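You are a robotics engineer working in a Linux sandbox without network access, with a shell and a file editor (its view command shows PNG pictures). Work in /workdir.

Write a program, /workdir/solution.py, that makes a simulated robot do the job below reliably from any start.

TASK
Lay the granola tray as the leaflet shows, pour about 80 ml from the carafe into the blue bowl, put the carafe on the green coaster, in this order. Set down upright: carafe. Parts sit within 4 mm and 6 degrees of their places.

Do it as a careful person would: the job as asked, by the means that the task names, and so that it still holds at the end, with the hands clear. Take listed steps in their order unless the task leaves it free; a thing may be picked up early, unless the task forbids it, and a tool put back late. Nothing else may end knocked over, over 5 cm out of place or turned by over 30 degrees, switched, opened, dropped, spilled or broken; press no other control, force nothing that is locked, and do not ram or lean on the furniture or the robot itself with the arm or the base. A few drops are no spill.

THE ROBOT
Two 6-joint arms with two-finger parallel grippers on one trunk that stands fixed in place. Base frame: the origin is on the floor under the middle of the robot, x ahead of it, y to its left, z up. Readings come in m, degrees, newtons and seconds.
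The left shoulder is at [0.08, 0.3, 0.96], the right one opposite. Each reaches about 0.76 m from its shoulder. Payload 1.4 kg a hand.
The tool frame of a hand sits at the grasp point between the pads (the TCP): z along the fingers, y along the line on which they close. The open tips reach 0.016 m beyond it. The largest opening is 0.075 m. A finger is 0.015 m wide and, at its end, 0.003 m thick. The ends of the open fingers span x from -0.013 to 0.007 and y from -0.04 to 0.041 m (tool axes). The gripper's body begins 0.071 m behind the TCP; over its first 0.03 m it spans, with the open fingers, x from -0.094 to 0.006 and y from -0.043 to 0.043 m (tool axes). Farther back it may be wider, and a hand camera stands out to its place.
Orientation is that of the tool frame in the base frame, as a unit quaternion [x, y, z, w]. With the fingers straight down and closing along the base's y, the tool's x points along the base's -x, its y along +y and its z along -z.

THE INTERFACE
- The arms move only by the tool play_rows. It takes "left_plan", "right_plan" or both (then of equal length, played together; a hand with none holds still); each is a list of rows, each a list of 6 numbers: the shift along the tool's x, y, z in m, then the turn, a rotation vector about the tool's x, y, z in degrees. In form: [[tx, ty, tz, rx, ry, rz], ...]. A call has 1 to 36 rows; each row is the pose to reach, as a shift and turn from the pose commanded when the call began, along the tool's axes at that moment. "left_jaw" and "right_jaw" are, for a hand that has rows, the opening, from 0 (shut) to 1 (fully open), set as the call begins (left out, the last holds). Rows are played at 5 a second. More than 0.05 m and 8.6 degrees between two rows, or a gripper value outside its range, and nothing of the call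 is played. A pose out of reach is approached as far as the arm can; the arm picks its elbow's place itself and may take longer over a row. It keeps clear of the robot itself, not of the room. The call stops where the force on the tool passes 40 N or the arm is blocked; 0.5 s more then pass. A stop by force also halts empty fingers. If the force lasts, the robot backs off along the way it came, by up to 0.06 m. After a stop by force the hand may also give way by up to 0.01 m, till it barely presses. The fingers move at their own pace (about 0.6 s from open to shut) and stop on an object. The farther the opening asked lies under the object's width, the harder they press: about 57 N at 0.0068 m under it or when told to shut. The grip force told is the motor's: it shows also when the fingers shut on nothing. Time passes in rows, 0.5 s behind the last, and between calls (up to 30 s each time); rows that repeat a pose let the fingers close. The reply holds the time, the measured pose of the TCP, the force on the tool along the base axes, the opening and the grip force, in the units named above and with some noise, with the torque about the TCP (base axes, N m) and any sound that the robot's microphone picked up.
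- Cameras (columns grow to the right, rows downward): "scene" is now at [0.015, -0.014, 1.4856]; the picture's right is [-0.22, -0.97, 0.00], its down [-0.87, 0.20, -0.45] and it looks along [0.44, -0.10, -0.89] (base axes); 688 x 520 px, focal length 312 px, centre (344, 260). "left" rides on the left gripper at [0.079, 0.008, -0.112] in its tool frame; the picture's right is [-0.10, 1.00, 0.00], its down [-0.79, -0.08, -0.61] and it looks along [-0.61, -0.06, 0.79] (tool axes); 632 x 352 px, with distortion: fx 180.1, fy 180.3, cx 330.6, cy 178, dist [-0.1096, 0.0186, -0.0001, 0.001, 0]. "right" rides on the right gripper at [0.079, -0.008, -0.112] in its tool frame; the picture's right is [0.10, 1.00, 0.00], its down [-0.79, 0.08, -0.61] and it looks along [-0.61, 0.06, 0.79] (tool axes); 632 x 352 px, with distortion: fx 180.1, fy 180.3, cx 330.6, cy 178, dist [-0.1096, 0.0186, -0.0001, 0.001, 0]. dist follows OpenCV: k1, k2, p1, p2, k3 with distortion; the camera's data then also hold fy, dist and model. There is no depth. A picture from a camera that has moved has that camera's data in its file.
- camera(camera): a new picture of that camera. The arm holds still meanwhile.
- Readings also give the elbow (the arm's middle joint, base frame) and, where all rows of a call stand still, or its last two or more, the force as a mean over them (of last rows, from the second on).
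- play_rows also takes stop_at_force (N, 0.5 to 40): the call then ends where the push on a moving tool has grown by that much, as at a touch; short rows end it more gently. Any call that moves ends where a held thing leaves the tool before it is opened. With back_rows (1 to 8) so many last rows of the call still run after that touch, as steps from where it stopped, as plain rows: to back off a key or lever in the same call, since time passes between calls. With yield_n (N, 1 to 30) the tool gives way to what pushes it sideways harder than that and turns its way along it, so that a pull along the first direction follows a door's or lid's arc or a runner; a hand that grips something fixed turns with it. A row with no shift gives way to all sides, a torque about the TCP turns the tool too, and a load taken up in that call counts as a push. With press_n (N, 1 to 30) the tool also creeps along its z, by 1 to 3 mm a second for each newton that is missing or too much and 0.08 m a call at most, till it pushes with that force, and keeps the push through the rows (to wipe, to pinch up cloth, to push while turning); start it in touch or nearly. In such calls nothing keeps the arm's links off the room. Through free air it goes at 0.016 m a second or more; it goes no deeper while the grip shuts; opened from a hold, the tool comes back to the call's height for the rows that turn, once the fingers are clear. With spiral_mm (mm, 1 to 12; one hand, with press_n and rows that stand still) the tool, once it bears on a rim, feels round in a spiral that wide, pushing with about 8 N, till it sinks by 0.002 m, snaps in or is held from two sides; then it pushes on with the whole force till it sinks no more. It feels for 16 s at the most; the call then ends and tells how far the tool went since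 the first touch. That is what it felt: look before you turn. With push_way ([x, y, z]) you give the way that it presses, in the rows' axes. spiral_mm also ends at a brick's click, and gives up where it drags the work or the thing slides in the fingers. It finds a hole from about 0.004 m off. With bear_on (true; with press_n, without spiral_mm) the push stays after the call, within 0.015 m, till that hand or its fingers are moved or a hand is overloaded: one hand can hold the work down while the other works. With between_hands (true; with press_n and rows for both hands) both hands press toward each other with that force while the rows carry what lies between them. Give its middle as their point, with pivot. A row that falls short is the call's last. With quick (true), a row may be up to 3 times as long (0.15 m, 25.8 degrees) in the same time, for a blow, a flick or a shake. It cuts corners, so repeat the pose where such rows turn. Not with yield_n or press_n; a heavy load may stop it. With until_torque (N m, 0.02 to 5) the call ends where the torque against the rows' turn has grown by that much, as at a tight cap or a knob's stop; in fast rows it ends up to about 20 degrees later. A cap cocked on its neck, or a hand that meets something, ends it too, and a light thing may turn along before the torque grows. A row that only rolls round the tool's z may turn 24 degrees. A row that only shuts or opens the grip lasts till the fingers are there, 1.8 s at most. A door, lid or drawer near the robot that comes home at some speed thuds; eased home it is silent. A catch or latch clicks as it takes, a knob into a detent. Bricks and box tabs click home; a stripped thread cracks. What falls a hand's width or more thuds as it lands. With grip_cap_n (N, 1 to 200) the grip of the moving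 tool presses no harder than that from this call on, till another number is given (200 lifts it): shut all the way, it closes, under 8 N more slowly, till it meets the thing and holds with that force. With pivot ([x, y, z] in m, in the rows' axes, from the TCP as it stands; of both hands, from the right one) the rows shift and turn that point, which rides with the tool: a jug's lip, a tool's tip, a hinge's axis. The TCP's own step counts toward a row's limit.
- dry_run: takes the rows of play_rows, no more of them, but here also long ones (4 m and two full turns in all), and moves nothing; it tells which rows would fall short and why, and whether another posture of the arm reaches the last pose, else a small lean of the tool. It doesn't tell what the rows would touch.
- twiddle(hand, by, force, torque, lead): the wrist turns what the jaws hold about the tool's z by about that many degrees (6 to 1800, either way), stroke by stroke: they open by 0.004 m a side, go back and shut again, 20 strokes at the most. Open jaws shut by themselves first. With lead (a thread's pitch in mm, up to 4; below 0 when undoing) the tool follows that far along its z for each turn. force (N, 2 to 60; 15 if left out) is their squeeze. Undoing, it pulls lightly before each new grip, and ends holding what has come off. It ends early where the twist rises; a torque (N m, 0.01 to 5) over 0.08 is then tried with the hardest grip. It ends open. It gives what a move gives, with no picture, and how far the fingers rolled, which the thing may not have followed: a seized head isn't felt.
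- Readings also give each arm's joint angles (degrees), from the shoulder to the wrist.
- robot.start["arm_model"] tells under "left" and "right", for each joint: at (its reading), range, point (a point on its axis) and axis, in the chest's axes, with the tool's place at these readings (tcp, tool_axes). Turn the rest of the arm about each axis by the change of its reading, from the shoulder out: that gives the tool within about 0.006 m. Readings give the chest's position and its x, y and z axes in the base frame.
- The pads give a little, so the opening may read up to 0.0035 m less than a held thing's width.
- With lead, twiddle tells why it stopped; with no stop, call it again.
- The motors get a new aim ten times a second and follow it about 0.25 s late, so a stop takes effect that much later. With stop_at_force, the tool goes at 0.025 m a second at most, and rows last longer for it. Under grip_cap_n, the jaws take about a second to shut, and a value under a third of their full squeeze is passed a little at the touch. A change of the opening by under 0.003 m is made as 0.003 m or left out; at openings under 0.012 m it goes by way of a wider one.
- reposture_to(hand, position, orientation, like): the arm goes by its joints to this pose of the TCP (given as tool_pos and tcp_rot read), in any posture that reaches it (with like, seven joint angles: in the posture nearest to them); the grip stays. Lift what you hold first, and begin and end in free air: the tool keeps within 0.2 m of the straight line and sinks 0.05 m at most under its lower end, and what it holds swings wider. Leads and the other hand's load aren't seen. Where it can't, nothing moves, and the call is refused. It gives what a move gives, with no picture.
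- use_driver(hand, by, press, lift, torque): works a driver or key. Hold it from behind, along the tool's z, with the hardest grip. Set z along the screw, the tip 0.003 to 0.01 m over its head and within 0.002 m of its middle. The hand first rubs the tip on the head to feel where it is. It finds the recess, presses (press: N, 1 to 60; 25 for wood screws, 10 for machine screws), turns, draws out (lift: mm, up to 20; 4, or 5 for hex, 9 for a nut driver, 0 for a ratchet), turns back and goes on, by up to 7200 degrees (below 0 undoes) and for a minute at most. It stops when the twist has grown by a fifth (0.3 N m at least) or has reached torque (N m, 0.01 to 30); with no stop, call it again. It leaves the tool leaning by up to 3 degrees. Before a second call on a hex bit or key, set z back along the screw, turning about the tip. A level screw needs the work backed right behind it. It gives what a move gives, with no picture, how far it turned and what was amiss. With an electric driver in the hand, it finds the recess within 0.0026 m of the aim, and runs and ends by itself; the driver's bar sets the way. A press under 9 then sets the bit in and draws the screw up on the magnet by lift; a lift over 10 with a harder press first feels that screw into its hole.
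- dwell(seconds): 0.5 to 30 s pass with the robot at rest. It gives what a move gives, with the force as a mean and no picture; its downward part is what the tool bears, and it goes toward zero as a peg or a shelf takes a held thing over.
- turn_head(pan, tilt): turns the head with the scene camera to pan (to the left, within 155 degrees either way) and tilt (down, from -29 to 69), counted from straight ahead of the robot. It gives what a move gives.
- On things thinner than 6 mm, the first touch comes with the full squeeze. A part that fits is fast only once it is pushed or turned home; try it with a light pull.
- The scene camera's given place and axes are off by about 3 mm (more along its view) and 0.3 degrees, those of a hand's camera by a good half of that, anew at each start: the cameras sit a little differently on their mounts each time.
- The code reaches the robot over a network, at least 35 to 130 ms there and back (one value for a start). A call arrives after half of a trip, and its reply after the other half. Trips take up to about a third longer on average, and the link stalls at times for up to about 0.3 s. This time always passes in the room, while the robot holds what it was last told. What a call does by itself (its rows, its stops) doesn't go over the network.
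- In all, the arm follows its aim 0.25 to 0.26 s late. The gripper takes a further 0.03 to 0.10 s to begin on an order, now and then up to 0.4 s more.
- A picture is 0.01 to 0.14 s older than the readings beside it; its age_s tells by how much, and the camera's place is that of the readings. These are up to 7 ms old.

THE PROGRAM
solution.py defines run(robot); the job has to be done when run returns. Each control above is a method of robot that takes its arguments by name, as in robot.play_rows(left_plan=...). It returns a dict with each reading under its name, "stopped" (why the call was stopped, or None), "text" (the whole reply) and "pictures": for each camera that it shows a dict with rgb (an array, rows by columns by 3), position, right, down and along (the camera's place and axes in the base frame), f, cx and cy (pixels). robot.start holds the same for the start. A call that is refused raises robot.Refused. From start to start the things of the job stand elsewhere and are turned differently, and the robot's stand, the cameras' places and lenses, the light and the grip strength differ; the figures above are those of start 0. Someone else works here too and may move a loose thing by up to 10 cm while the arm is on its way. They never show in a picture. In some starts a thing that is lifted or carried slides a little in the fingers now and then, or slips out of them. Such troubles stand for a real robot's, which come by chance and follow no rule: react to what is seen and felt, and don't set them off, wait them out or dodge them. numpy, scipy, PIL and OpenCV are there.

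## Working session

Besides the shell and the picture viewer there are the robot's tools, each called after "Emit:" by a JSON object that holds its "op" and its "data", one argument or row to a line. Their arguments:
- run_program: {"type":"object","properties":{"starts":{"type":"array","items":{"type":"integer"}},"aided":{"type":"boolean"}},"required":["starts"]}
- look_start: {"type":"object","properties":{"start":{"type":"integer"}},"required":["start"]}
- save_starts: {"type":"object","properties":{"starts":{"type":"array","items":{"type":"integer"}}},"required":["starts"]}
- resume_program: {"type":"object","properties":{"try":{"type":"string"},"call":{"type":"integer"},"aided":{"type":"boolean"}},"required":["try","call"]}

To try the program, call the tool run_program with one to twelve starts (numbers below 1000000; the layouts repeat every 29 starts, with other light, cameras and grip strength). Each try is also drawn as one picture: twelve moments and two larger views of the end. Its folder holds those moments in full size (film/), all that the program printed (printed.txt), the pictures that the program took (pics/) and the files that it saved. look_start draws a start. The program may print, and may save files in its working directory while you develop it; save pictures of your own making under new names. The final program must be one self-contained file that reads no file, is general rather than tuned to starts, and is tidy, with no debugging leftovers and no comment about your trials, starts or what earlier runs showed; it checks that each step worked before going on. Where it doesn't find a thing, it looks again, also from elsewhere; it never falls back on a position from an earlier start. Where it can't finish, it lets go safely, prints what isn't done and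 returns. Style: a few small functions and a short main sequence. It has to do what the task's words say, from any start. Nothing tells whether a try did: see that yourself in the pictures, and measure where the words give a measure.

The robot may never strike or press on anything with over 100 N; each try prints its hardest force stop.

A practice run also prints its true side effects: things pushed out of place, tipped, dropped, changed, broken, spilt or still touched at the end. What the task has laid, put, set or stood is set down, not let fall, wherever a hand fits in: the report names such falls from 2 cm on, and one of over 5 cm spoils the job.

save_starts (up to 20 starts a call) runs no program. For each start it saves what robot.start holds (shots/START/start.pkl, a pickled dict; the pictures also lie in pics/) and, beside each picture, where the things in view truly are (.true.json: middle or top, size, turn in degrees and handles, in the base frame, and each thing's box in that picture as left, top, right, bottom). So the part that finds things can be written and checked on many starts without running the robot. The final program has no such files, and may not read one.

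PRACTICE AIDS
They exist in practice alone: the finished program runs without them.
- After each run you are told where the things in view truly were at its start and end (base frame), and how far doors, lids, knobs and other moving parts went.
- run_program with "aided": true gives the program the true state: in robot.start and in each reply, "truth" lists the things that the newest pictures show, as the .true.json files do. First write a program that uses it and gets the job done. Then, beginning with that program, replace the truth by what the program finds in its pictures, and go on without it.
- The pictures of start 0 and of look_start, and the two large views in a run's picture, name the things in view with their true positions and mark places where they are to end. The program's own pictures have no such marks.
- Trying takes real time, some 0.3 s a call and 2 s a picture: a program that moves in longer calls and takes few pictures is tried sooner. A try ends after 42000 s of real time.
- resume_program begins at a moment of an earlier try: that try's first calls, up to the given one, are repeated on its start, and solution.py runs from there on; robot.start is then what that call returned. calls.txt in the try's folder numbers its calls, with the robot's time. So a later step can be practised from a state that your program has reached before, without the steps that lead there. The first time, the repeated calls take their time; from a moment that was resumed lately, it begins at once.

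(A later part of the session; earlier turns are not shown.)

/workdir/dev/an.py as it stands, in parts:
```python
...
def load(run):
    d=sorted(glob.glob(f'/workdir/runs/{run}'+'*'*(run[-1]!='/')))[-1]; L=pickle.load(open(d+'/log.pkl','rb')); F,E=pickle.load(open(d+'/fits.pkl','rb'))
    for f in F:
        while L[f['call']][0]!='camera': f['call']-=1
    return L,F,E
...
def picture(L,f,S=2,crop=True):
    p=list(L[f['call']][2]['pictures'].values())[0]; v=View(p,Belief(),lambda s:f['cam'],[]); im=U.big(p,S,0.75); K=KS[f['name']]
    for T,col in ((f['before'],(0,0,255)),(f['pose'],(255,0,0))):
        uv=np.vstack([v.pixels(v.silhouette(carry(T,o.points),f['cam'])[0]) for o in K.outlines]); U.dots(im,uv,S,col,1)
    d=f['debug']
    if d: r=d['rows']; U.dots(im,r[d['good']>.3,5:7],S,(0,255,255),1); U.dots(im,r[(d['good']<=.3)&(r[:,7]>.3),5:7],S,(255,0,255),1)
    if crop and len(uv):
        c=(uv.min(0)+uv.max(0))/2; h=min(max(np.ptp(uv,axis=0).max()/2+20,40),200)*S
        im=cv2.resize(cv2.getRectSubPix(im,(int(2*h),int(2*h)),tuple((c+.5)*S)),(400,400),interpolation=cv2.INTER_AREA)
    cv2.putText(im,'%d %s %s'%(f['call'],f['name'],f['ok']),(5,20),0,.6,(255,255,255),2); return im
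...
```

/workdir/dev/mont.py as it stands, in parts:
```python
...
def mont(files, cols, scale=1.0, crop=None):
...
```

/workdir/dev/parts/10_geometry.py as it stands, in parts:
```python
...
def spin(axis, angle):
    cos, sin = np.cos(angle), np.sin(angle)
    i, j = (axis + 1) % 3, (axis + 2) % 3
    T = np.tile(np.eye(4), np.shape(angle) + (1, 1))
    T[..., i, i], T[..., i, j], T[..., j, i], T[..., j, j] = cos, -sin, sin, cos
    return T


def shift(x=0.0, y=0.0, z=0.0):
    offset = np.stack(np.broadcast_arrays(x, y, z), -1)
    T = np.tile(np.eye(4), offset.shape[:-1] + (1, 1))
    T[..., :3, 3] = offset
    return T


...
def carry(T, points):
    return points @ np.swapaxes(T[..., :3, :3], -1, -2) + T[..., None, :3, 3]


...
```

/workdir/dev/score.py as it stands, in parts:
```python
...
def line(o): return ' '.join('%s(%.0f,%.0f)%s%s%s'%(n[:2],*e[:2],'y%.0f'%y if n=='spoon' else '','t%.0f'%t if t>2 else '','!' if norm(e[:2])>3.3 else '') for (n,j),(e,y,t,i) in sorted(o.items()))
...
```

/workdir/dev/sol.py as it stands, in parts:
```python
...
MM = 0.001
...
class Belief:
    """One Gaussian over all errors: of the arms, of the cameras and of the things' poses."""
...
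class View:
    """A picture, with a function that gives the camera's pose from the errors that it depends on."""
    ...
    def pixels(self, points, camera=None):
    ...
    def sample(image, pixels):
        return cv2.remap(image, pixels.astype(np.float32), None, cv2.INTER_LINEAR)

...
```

View /workdir/start0/pics/000_scene.png

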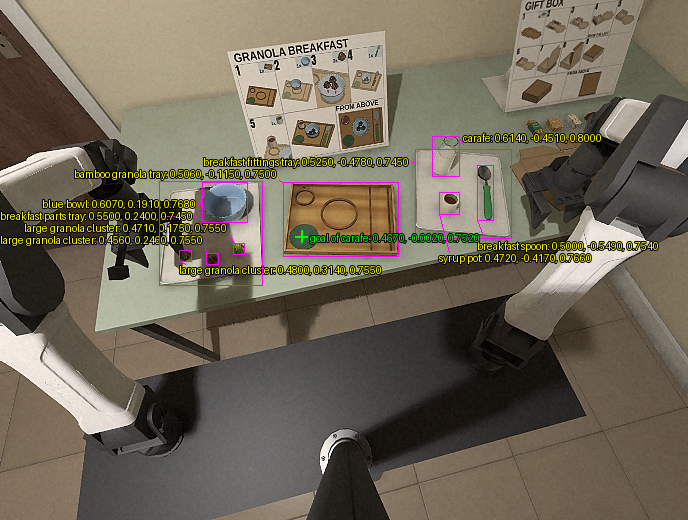

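View /workdir/dev/leaflet_top.png

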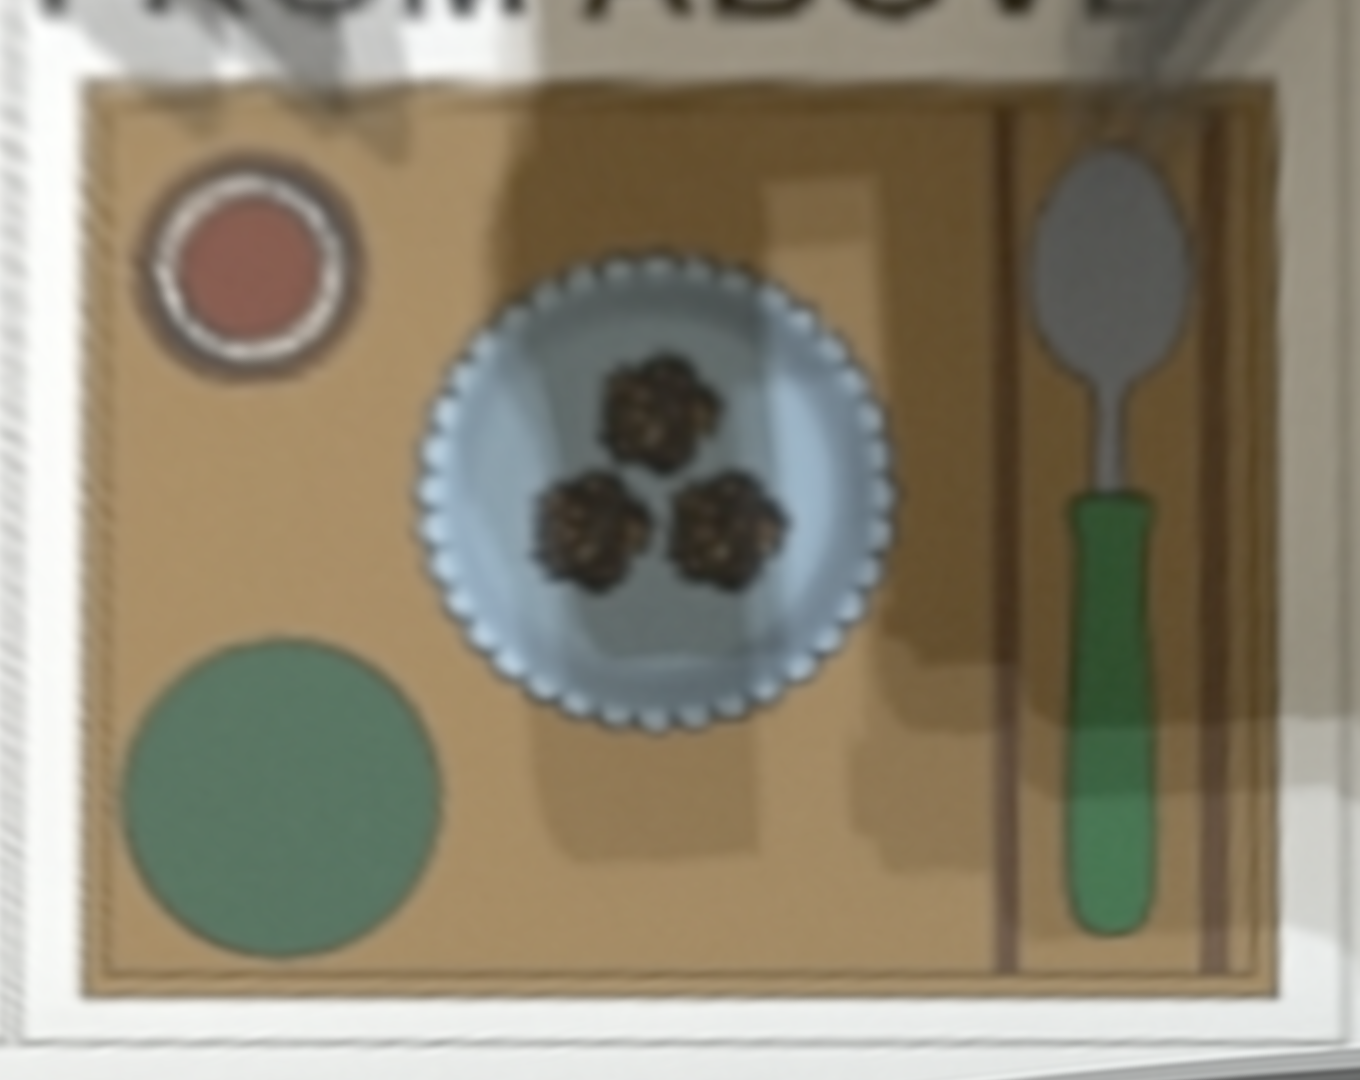

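```bash
cd /workdir/dev; python an.py 022_start4 cluster,bowl 0 260 | cut -c1-900; python - <<'E'
import json
d=json.load(open('/workdir/shots/0/pics/000_scene.true.json'))
for t in (d if isinstance(d,list) else d.get('things',d)): print(str(t)[:260])
E
```

```text
== survey ['bowl'] | 4 bowl 31/36  [ 1.   1.4 -0.2] | 4 clus 24/24  [-0.3  0.7  0.6] | 4 clus 23/24  [-0.2  1.7  0.6] | 4 clus 23/24  [0.1 2.  0.6] 
== survey ['bowl'] | 6 bowl 32/36  [ 1.1  1.7 -0.2] | 6 clus 24/24  [-0.2  0.9  0.6] | 6 clus 23/24  [0.3 2.4 0.6] | 6 clus 23/24  [-0.1  1.8  0.6] 
== pick ['left', 'bowl'] | 15 bowl 95/106  [-0.4 -0.1 -0.6] | 18 bowl 86/112  [-0.2  0.1 -0.4] | 22 bowl 89/119  [ 0.3 -0.4 -1. ] | 25 bowl 79/105  [ 2.1 -2.4 -2.8] t3/3 | 28 bowl* 90/101  [ 2.  -2.4 -2.6] t4/3 
== set_down ['left', 'bowl'] | 30 bowl* 96/101  [-0.7 -5.5  0.2] t0/2 | 32 bowl* 96/102  [ 0.8 -1.9 -1.5] t0/2 | 34 bowl* 96/103  [ 1.3 -2.  -1.7] | 37 bowl* 97/103  [ 1.  -2.  -1.8] 
== release ['left', 'bowl', 'tray'] | 44 bowl 95/99  [-0.3 -1.3  0.5] 
== survey ['cluster'] | 47 clus 24/24  [-0.3  0.2  0.6] | 47 clus 23/24  [0.3 1.1 0.6] | 47 clus 23/24  [-0.1  1.   0.6] 
== pick ['right', 'cluster'] | 56 clus 11/28  [-1.1  0.5  0.8] | 60 clus 30/33  [-1.6  0.9  1.1] | 64 clus 29/36  [-1.2  0.8  0.9] | 67 clus 26/29  [-1.8  1.4 -0.1] | 70 clus* 26/27  [0.1 1.8 1.6] t2/1 
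== set_down ['right', 'cluster'] | 72 clus* 27/28  [-0.6 -4.4 -1.3] | 74 clus* 28/28  [ 1.7 -0.4 -1. ] | 77 clus* 16/16  [ 0.  -0.7 -1.6] | 80 clus* - FAIL [ 1.2 -1.2 -1. ] 
== release ['right', 'cluster', 'tray'] | 86 clus 28/28  [ 0.2  0.4 -0.1] 
== survey ['cluster'] | 89 clus 23/24  [-0.3  1.4  0.6] | 89 clus 23/24  [-0.   1.4  0.6] 
== pick ['left', 'cluster'] | 92 clus 26/27  [-1.   1.1  0.9] | 96 clus 30/31  [-0.9  1.1  0.8] | 102 clus 35/36  [-0.7  1.1  0.5] | 107 clus 26/28  [-4.   0.1  0.5] | 110 clus* 25/26  [-3.2  0.3 -0.3] t2/1 
== set_down ['left', 'cluster'] | 112 clus* 14/28  [-1.5 -0.6  2.3] t1/1 | 114 clus* 15/27  [-0.6  1.   0.1] t0/2 | 116 clus* 13/27  [-0.7  1.3 -0.2] t0/2 | 118 clus* 17/27  [-0.7  0.9 -0.8] 
== release ['left', 'cluster', 'tray'] | 123 clus 26/28  [-0.9  0.8  0.5] 
== survey ['cluster'] | 126 clus 23/24  [0.1 1.6 0.6] 
== pick ['right', 'cluster'] | 129 clus 24/25  [-0.7  0.6  0.5] | 132 clus 29/30  [-0.7  0.6  0.4] | 136 clus 33/37  [-0.6  0.5  0.5] | 138 clus 23/27  [-1.   0.1  0.4] | 141 clus* 22/27  [0.  1.  1.8] t1/1 
== set_down ['right', 'cluster'] | 143 clus* 24/27  [ 0.7 -1.1 -0.9] | 145 clus* 23/27  [ 1.2 -0.7 -0.5] | 148 clus* 23/27  [ 1.1 -0.8 -0.7] | 150 clus* 10/13  [ 1.4 -0.9 -0.5] 
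== release ['right', 'cluster', 'tray'] | 158 clus 26/26  [ 0.6 -0.7 -0.1] 
== survey ['cluster'] | 161 clus 23/24  [0.2 1.7 0.6] 
== pick ['left', 'cluster'] | 164 clus 25/27  [-0.6  1.4  0.9] | 167 clus 29/31  [-0.4  1.5  0.6] | 171 clus 35/37  [-0.2  1.5  0.2] | 173 clus 24/27  [-0.1  1.6  0.2] | 176 clus* 24/27  [-0.6  2.6  0.1] 
== set_down ['left', 'cluster'] | 178 clus* 15/27  [ 0.2 -0.   1.8] | 180 clus* 15/28  [ 1.1  1.2 -0.7] | 182 clus* 15/28  [ 0.6  1.4 -0.6] | 186 clus* 19/28  [ 0.1  0.5 -1.4] 
== release ['left', 'cluster', 'tray'] | 191 clus 26/27  [ 0.5  0.9 -0.6] 
== survey ['cluster'] 
== pick ['right', 'cluster'] | 198 clus 25/26  [0.2 1.9 0.5] | 200 clus 29/31  [0.2 2.1 0.7] | 206 clus 35/36  [0.2 1.9 0.5] | 209 clus 21/26  [-2.   0.6  0.5] | 212 clus* 19/26  [-0.   0.4  1.8] t2/0 
== set_down ['right', 'cluster'] | 215 clus* 21/27  [-0.6 -2.5 -0.9] | 217 clus* 20/26  [ 1.2  1.1 -0.2] | 222 clus* 5/14 FAIL [ 0.5  0.2 -0.1] | 224 clus* 3/13 FAIL [1.  0.9 0.1] 
== release ['right', 'cluster', 'tray'] | 230 clus 16/23  [-0.1  0.2  0.4] 
== survey ['spoon'] 
== pick ['right', 'spoon'] 
== set_down ['right', 'spoon'] 
== release ['right', 'spoon', 'tray'] 
== survey ['pot']
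{'name': 'blue bowl', 'centre': [0.607, 0.191, 0.768], 'size': [0.12, 0.118, 0.048], 'yaw': -94.0, 'tilt': 0, 'foot_top_z': [0.744, 0.792], 'box': [202, 182, 247, 222]}
{'name': 'breakfast spoon', 'centre': [0.5, -0.549, 0.754], 'size': [0.198, 0.041, 0.022], 'yaw': -19.0, 'tilt': 0, 'foot_top_z': [0.743, 0.766], 'box': [477, 165, 493, 220]}
{'name': 'syrup pot', 'centre': [0.472, -0.417, 0.766], 'size': [0.045, 0.045, 0.044], 'yaw': -109.0, 'tilt': 0, 'foot_top_z': [0.744, 0.788], 'box': [439, 192, 459, 214]}
{'name': 'large granola cluster', 'centre': [0.48, 0.314, 0.755], 'size': [0.029, 0.03, 0.023], 'yaw': -94.0, 'tilt': 0, 'foot_top_z': [0.744, 0.767], 'box': [179, 250, 191, 261]}
{'name': 'large granola cluster', 'centre': [0.456, 0.246, 0.755], 'size': [0.029, 0.03, 0.023], 'yaw': -44.0, 'tilt': 0, 'foot_top_z': [0.744, 0.767], 'box': [206, 253, 218, 264]}
{'name': 'large granola cluster', 'centre': [0.471, 0.175, 0.755], 'size': [0.029, 0.03, 0.023], 'yaw': 6.0, 'tilt': 0, 'foot_top_z': [0.744, 0.767], 'box': [233, 243, 244, 254]}
{'name': 'bamboo granola tray', 'centre': [0.506, -0.115, 0.75], 'size': [0.3, 0.23, 0.02], 'yaw': -104.0, 'tilt': 0, 'foot_top_z': [0.74, 0.76], 'box': [283, 182, 398, 256]}
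{'name': 'carafe', 'centre': [0.614, -0.451, 0.8], 'size': [0.052, 0.052, 0.112], 'yaw': -109.0, 'tilt': 0, 'foot_top_z': [0.744, 0.856], 'box': [432, 136, 459, 176]}
{'name': 'green coaster', 'top': [0.467, -0.002, 0.752], 'size': [0.072, 0.072], 'yaw': 76.0}
{'name': 'breakfast parts tray', 'centre': [0.55, 0.24, 0.745], 'size': [0.26, 0.3, 0.011], 'yaw': -94.0, 'tilt': 0, 'foot_top_z': [0.74, 0.751], 'box': [159, 181, 262, 285]}
{'name': 'breakfast fittings tray', 'centre': [0.525, -0.478, 0.745], 'size': [0.26, 0.3, 0.011], 'yaw': -109.0, 'tilt': 0, 'foot_top_z': [0.74, 0.751], 'box': [415, 149, 511, 238]}
```

```bash
cd /workdir/dev; for r in 022_start3 022_start4; do python an.py $r carafe 20 999 | cut -c1-1100 | grep -v "^== \(survey\|release\|pick\|set_down\) \[[^]]*\] *$"; done; python - <<'E'
from an import *
for r in ('022_start3','022_start4'):
    L,F,E=load(r)
    for f in F:
        if f['name']=='carafe' and f['held']:
            s=L[f['call']][1]['camera']=='right'; H=inv(f['tools'][s])@f['pose']; H0=inv(f['tools'][s])@f['before']
            ax=H[:3,2]; print(r,f['call'],'axis in tool: pitch %.1f side %.1f'%(deg(np.arctan2(ax[0],-ax[2])),deg(np.arcsin(ax[1]))),'before %.1f'%deg(np.arctan2(H0[0,2],-H0[2,2])),(H@[0,0,.062,1])[:3]*1e3,'open %.1f'%(1e3*L[f['call']][2].get(('left','right')[s]+'_opening',0)))
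E
```

```text
== survey ['cluster'] | 48 cara 35/46  [ 3.2  3.7 -0. ] 
== survey ['cluster'] | 86 cara 34/46  [ 3.1  4.  -0. ] 
== survey ['cluster'] | 131 cara 32/46  [3.1 4.2 0. ] 
== survey ['spoon'] | 171 cara 32/46  [3.  4.4 0. ] 
== survey ['spoon'] | 219 cara 35/46  [ 3.3  3.5 -0.1] 
== survey ['pot'] | 255 cara 35/46  [ 3.2  3.6 -0.1] 
== survey ['pot'] | 294 cara 31/46  [2.9 3.8 0. ] 
== TROUBLE pick the pot is not where it was 
== let_go ['pot'] 
== survey ['pot'] | 305 cara 36/46  [ 3.   3.4 -0.1] 
== look_over [] 
== survey ['carafe'] | 345 cara 32/46  [2.8 3.8 0. ] 
== serve [] 
== pick ['right', 'carafe'] | 348 cara 78/107  [5.1 1.1 0.2] | 350 cara 81/119  [5.  0.9 0.4] | 355 cara 85/112  [5.3 1.  0.5] | 357 cara 64/88  [4.8 1.8 0.5] | 360 cara* 70/93  [ 4.5  4.3 -1.8] t3/0 
== pour ['right'] | 365 cara* 65/89  [0.7 4.4 4.9] t3/5 | 367 cara* 67/92  [-0.5  6.1  1.2] t46/46 | 372 cara* 67/98  [ 1.7  0.9 -1.3] t10/10 | 374 cara* 77/98  [ 2.3  1.  -1.2] t1/2 | 376 cara* 73/96  [0.4 3.7 0.2] t44/45 | 381 cara* 75/97  [ 2.2  1.2 -0.8] t11/11 | 383 cara* 75/96  [ 2.7  0.9 -1.1] t1/2 
== set_down ['right', 'carafe'] | 385 cara* 66/97  [-0.7  3.9  1. ] t1/1 | 387 cara* 63/97  [2.3 2.3 0.4] t2/2 | 398 cara* 57/97  [2.6 3.2 0.3] t2/4 | 403 cara* 64/97  [ 2.6  2.7 -0.9] t1/3 
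== release ['right', 'carafe', 'tray'] | 411 cara 75/106  [1.9 2.6 3.7]
== survey ['cluster'] | 47 cara 18/42  [ 3.5 -5.2  0.1] 
== survey ['cluster'] | 89 cara 22/42  [ 4.1 -5.4 -0. ] 
== survey ['cluster'] | 126 cara 21/42  [ 4.5 -5.5 -0. ] 
== survey ['cluster'] | 161 cara 19/42  [ 4.4 -5.5 -0. ] 
== survey ['cluster'] | 194 cara 21/42  [ 4.5 -5.8  0. ] 
== survey ['spoon'] | 233 cara 19/42  [ 4.7 -5.8 -0. ] 
== survey ['pot'] | 263 cara 21/42  [ 4.1 -5.3  0. ] 
== survey ['pot'] | 302 cara 22/42  [ 4.2 -5.2  0. ] 
== look_over [] 
== survey ['carafe'] | 350 cara 22/42  [ 5.9 -3.2  0.1] 
== serve [] 
== pick ['right', 'carafe'] | 353 cara 74/103  [2.9 1.  1.2] | 356 cara 68/114  [2.8 1.  1.1] | 360 cara 80/108  [2.7 1.  1.2] | 362 cara 62/87  [2.7 1.4 1.1] | 365 cara* 62/87  [3.2 0.5 2.2] 
== pour ['right'] | 369 cara* 68/88  [2.7 2.4 1.3] t1/3 | 371 cara* 64/86  [1.3 2.  1. ] t44/47 | 376 cara* 68/87  [ 2.  -0.8  0.6] t11/13 | 378 cara* 59/85  [1.2 1.  3.2] t2/2 
== set_down ['right', 'carafe'] | 380 cara* 70/89  [0.5 3.1 1.1] t2/1 | 382 cara* 69/89  [ 1.4  3.1 -0.1] | 386 cara* 71/89  [ 1.2  3.2 -0.1] t1/2 | 394 cara* 70/89  [ 0.2  3.1 -1.3] 
== release ['right', 'carafe', 'tray'] | 401 cara 73/99  [1.  6.7 1.6]
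022_start3 360 axis in tool: pitch -62.6 side -0.6 before -65.2 [ 0.8 -0.3  0.3] open 0.0
022_start3 365 axis in tool: pitch -63.9 side -0.7 before -62.6 [-1.4 -0.5  1. ] open 0.0
022_start3 367 axis in tool: pitch -66.4 side -0.4 before -63.9 [-2.3 -0.2  3.2] open 0.0
022_start3 372 axis in tool: pitch -65.0 side -0.3 before -66.4 [1.1 0.2 3.1] open 0.0
022_start3 374 axis in tool: pitch -64.4 side -0.2 before -65.0 [1.4 0.2 2.9] open 0.0
022_start3 376 axis in tool: pitch -64.8 side -0.7 before -64.4 [ 0.8 -0.3  3. ] open 0.0
022_start3 381 axis in tool: pitch -64.6 side -0.3 before -64.7 [1.1 0.4 3.2] open 0.0
022_start3 383 axis in tool: pitch -64.2 side -0.6 before -64.6 [1.3 0.1 3. ] open 0.0
022_start3 385 axis in tool: pitch -64.8 side -0.3 before -64.1 [1.1 0.9 4.1] open 0.0
022_start3 387 axis in tool: pitch -64.7 side -0.2 before -64.8 [0.9 1.  4.2] open 0.0
022_start3 398 axis in tool: pitch -64.6 side -0.0 before -64.7 [1.1 1.  4.2] open 0.0
022_start3 403 axis in tool: pitch -64.4 side 0.2 before -64.6 [1.2 1.1 4.2] open 0.0
022_start4 365 axis in tool: pitch -59.2 side -0.8 before -59.8 [-2.1 -0.3  2.5] open 0.0
022_start4 369 axis in tool: pitch -58.7 side -0.9 before -59.2 [-1.6 -0.6  2.4] open 0.0
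022_start4 371 axis in tool: pitch -57.8 side -1.0 before -58.7 [-1.6 -0.6  1.3] open 0.0
022_start4 376 axis in tool: pitch -58.4 side -1.2 before -57.8 [-1.7 -0.7  2.4] open 0.0
022_start4 378 axis in tool: pitch -60.6 side -1.0 before -58.5 [-4.4 -0.5  3.7] open 0.0
022_start4 380 axis in tool: pitch -59.8 side -1.3 before -60.6 [-1.8 -0.6  4.2] open 0.0
022_start4 382 axis in tool: pitch -59.7 side -1.3 before -59.7 [-1.8 -0.5  4.2] open 0.0
022_start4 386 axis in tool: pitch -59.6 side -1.3 before -59.7 [-1.9 -0.5  4.2] open 0.0
022_start4 394 axis in tool: pitch -59.6 side -1.3 before -59.6 [-2.  -0.6  4.3] open 0.0
```

```bash
cd /workdir/dev; python an.py 022_start4 show 353:carafe 360:carafe 369:carafe 401:carafe; cp a.png b.png; python an.py 022_start3 show 348:carafe 355:carafe 374:carafe 411:carafe; python - <<'E'
import cv2,numpy as np
cv2.imwrite('/workdir/dev/a.png',np.vstack([cv2.imread('/workdir/dev/b.png'),cv2.imread('/workdir/dev/a.png')]))
E
```

```text
(no output)
```

View /workdir/dev/a.png

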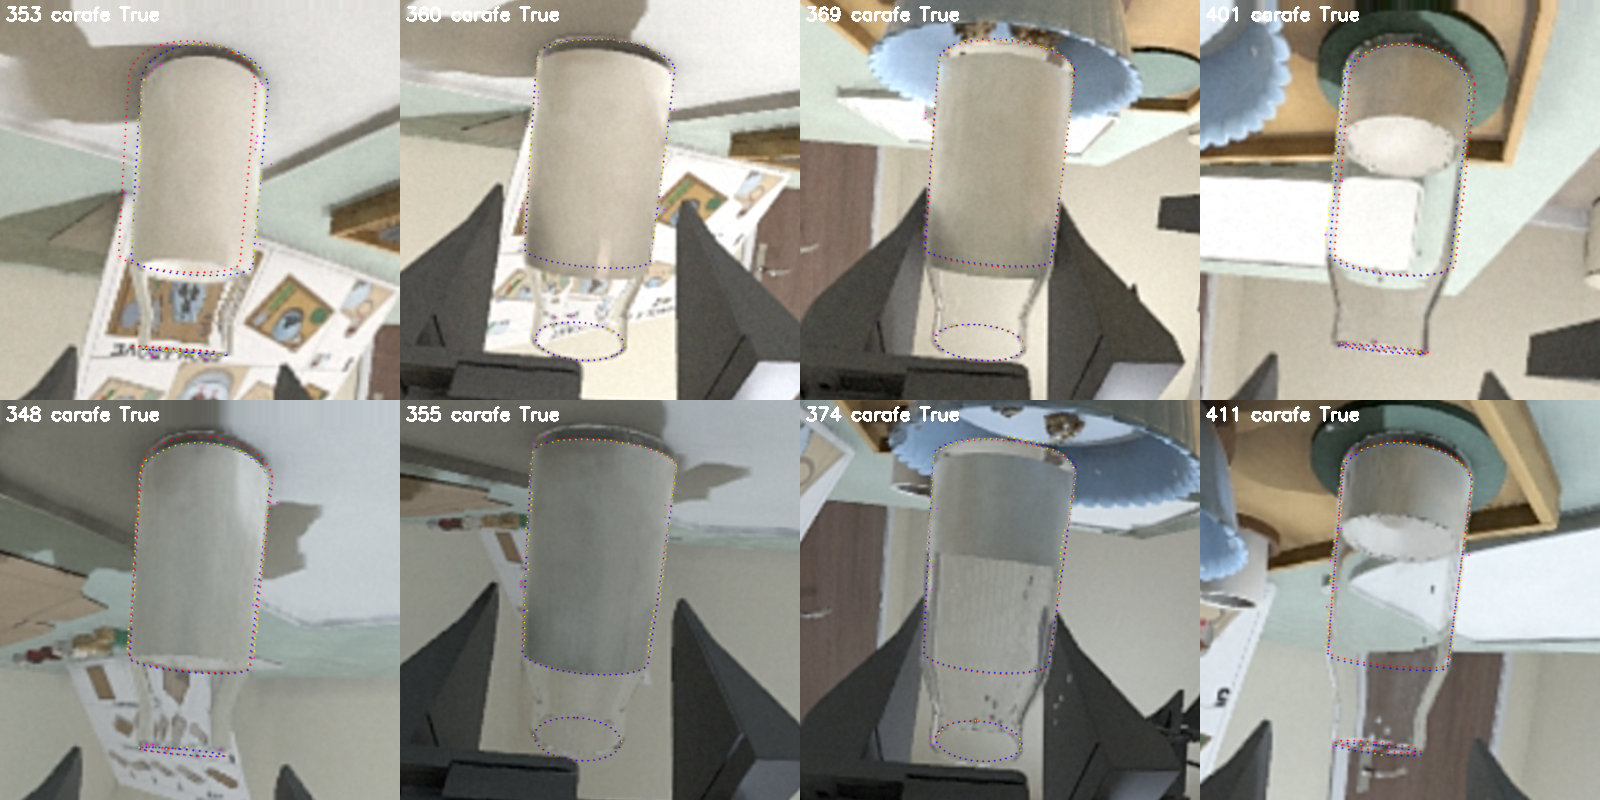

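```bash
cd /workdir/dev; cat > foot.py <<'E'
from an import *
ims=[]
for r in ('022_start3','022_start4'):
    L,F,E=load(r)
    for f in F:
        if f['name']!='carafe' or L[f['call']][1]['camera']=='scene': continue
        tr=L[f['call']][2]['truth']; ts=[t for t in tr if t['name']=='carafe']
        if not ts or ts[0]['tilt']>0: continue
        T0=[t for k in range(f['call']+1) for t in L[k][2].get('truth') or [] if 'bamboo' in t['name']][-1]; T0=shift(*T0['centre'][:2],.74)@spin(Z,rad(T0['yaw']))
        P=f['tray']@inv(T0)@shift(*ts[0]['centre'])@shift(z=-.056)
        p=list(L[f['call']][2]['pictures'].values())[0]; v=View(p,Belief(),lambda s:f['cam'],[])
        eye=(inv(P)@f['cam'])[:3,3]; a=np.arctan2(eye[1],eye[0])+rad(np.linspace(-70,70,60)); z=np.arange(-12,20,.25)*MM
        pts=np.stack(np.broadcast_arrays(.024*np.cos(a),.024*np.sin(a),z[::-1,None]),-1); im=v.sample(v.rgb,v.pixels(carry(P,pts)))
        im=cv2.resize(im,(180,256)).astype(np.uint8)[...,::-1].copy()
        for zz in (0,5,10): cv2.line(im,(0,int((20-zz)*8)),(12,int((20-zz)*8)),(0,0,255))
        cv2.putText(im,'%d %.0f'%(f['call'],deg(np.arctan2(eye[2],norm(eye[:2])))),(5,20),0,.6,(0,0,255),1); ims.append(im)
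cv2.imwrite('a.png',U.mont(ims,6,1))
E
python foot.py
```

```text
(no output)
```

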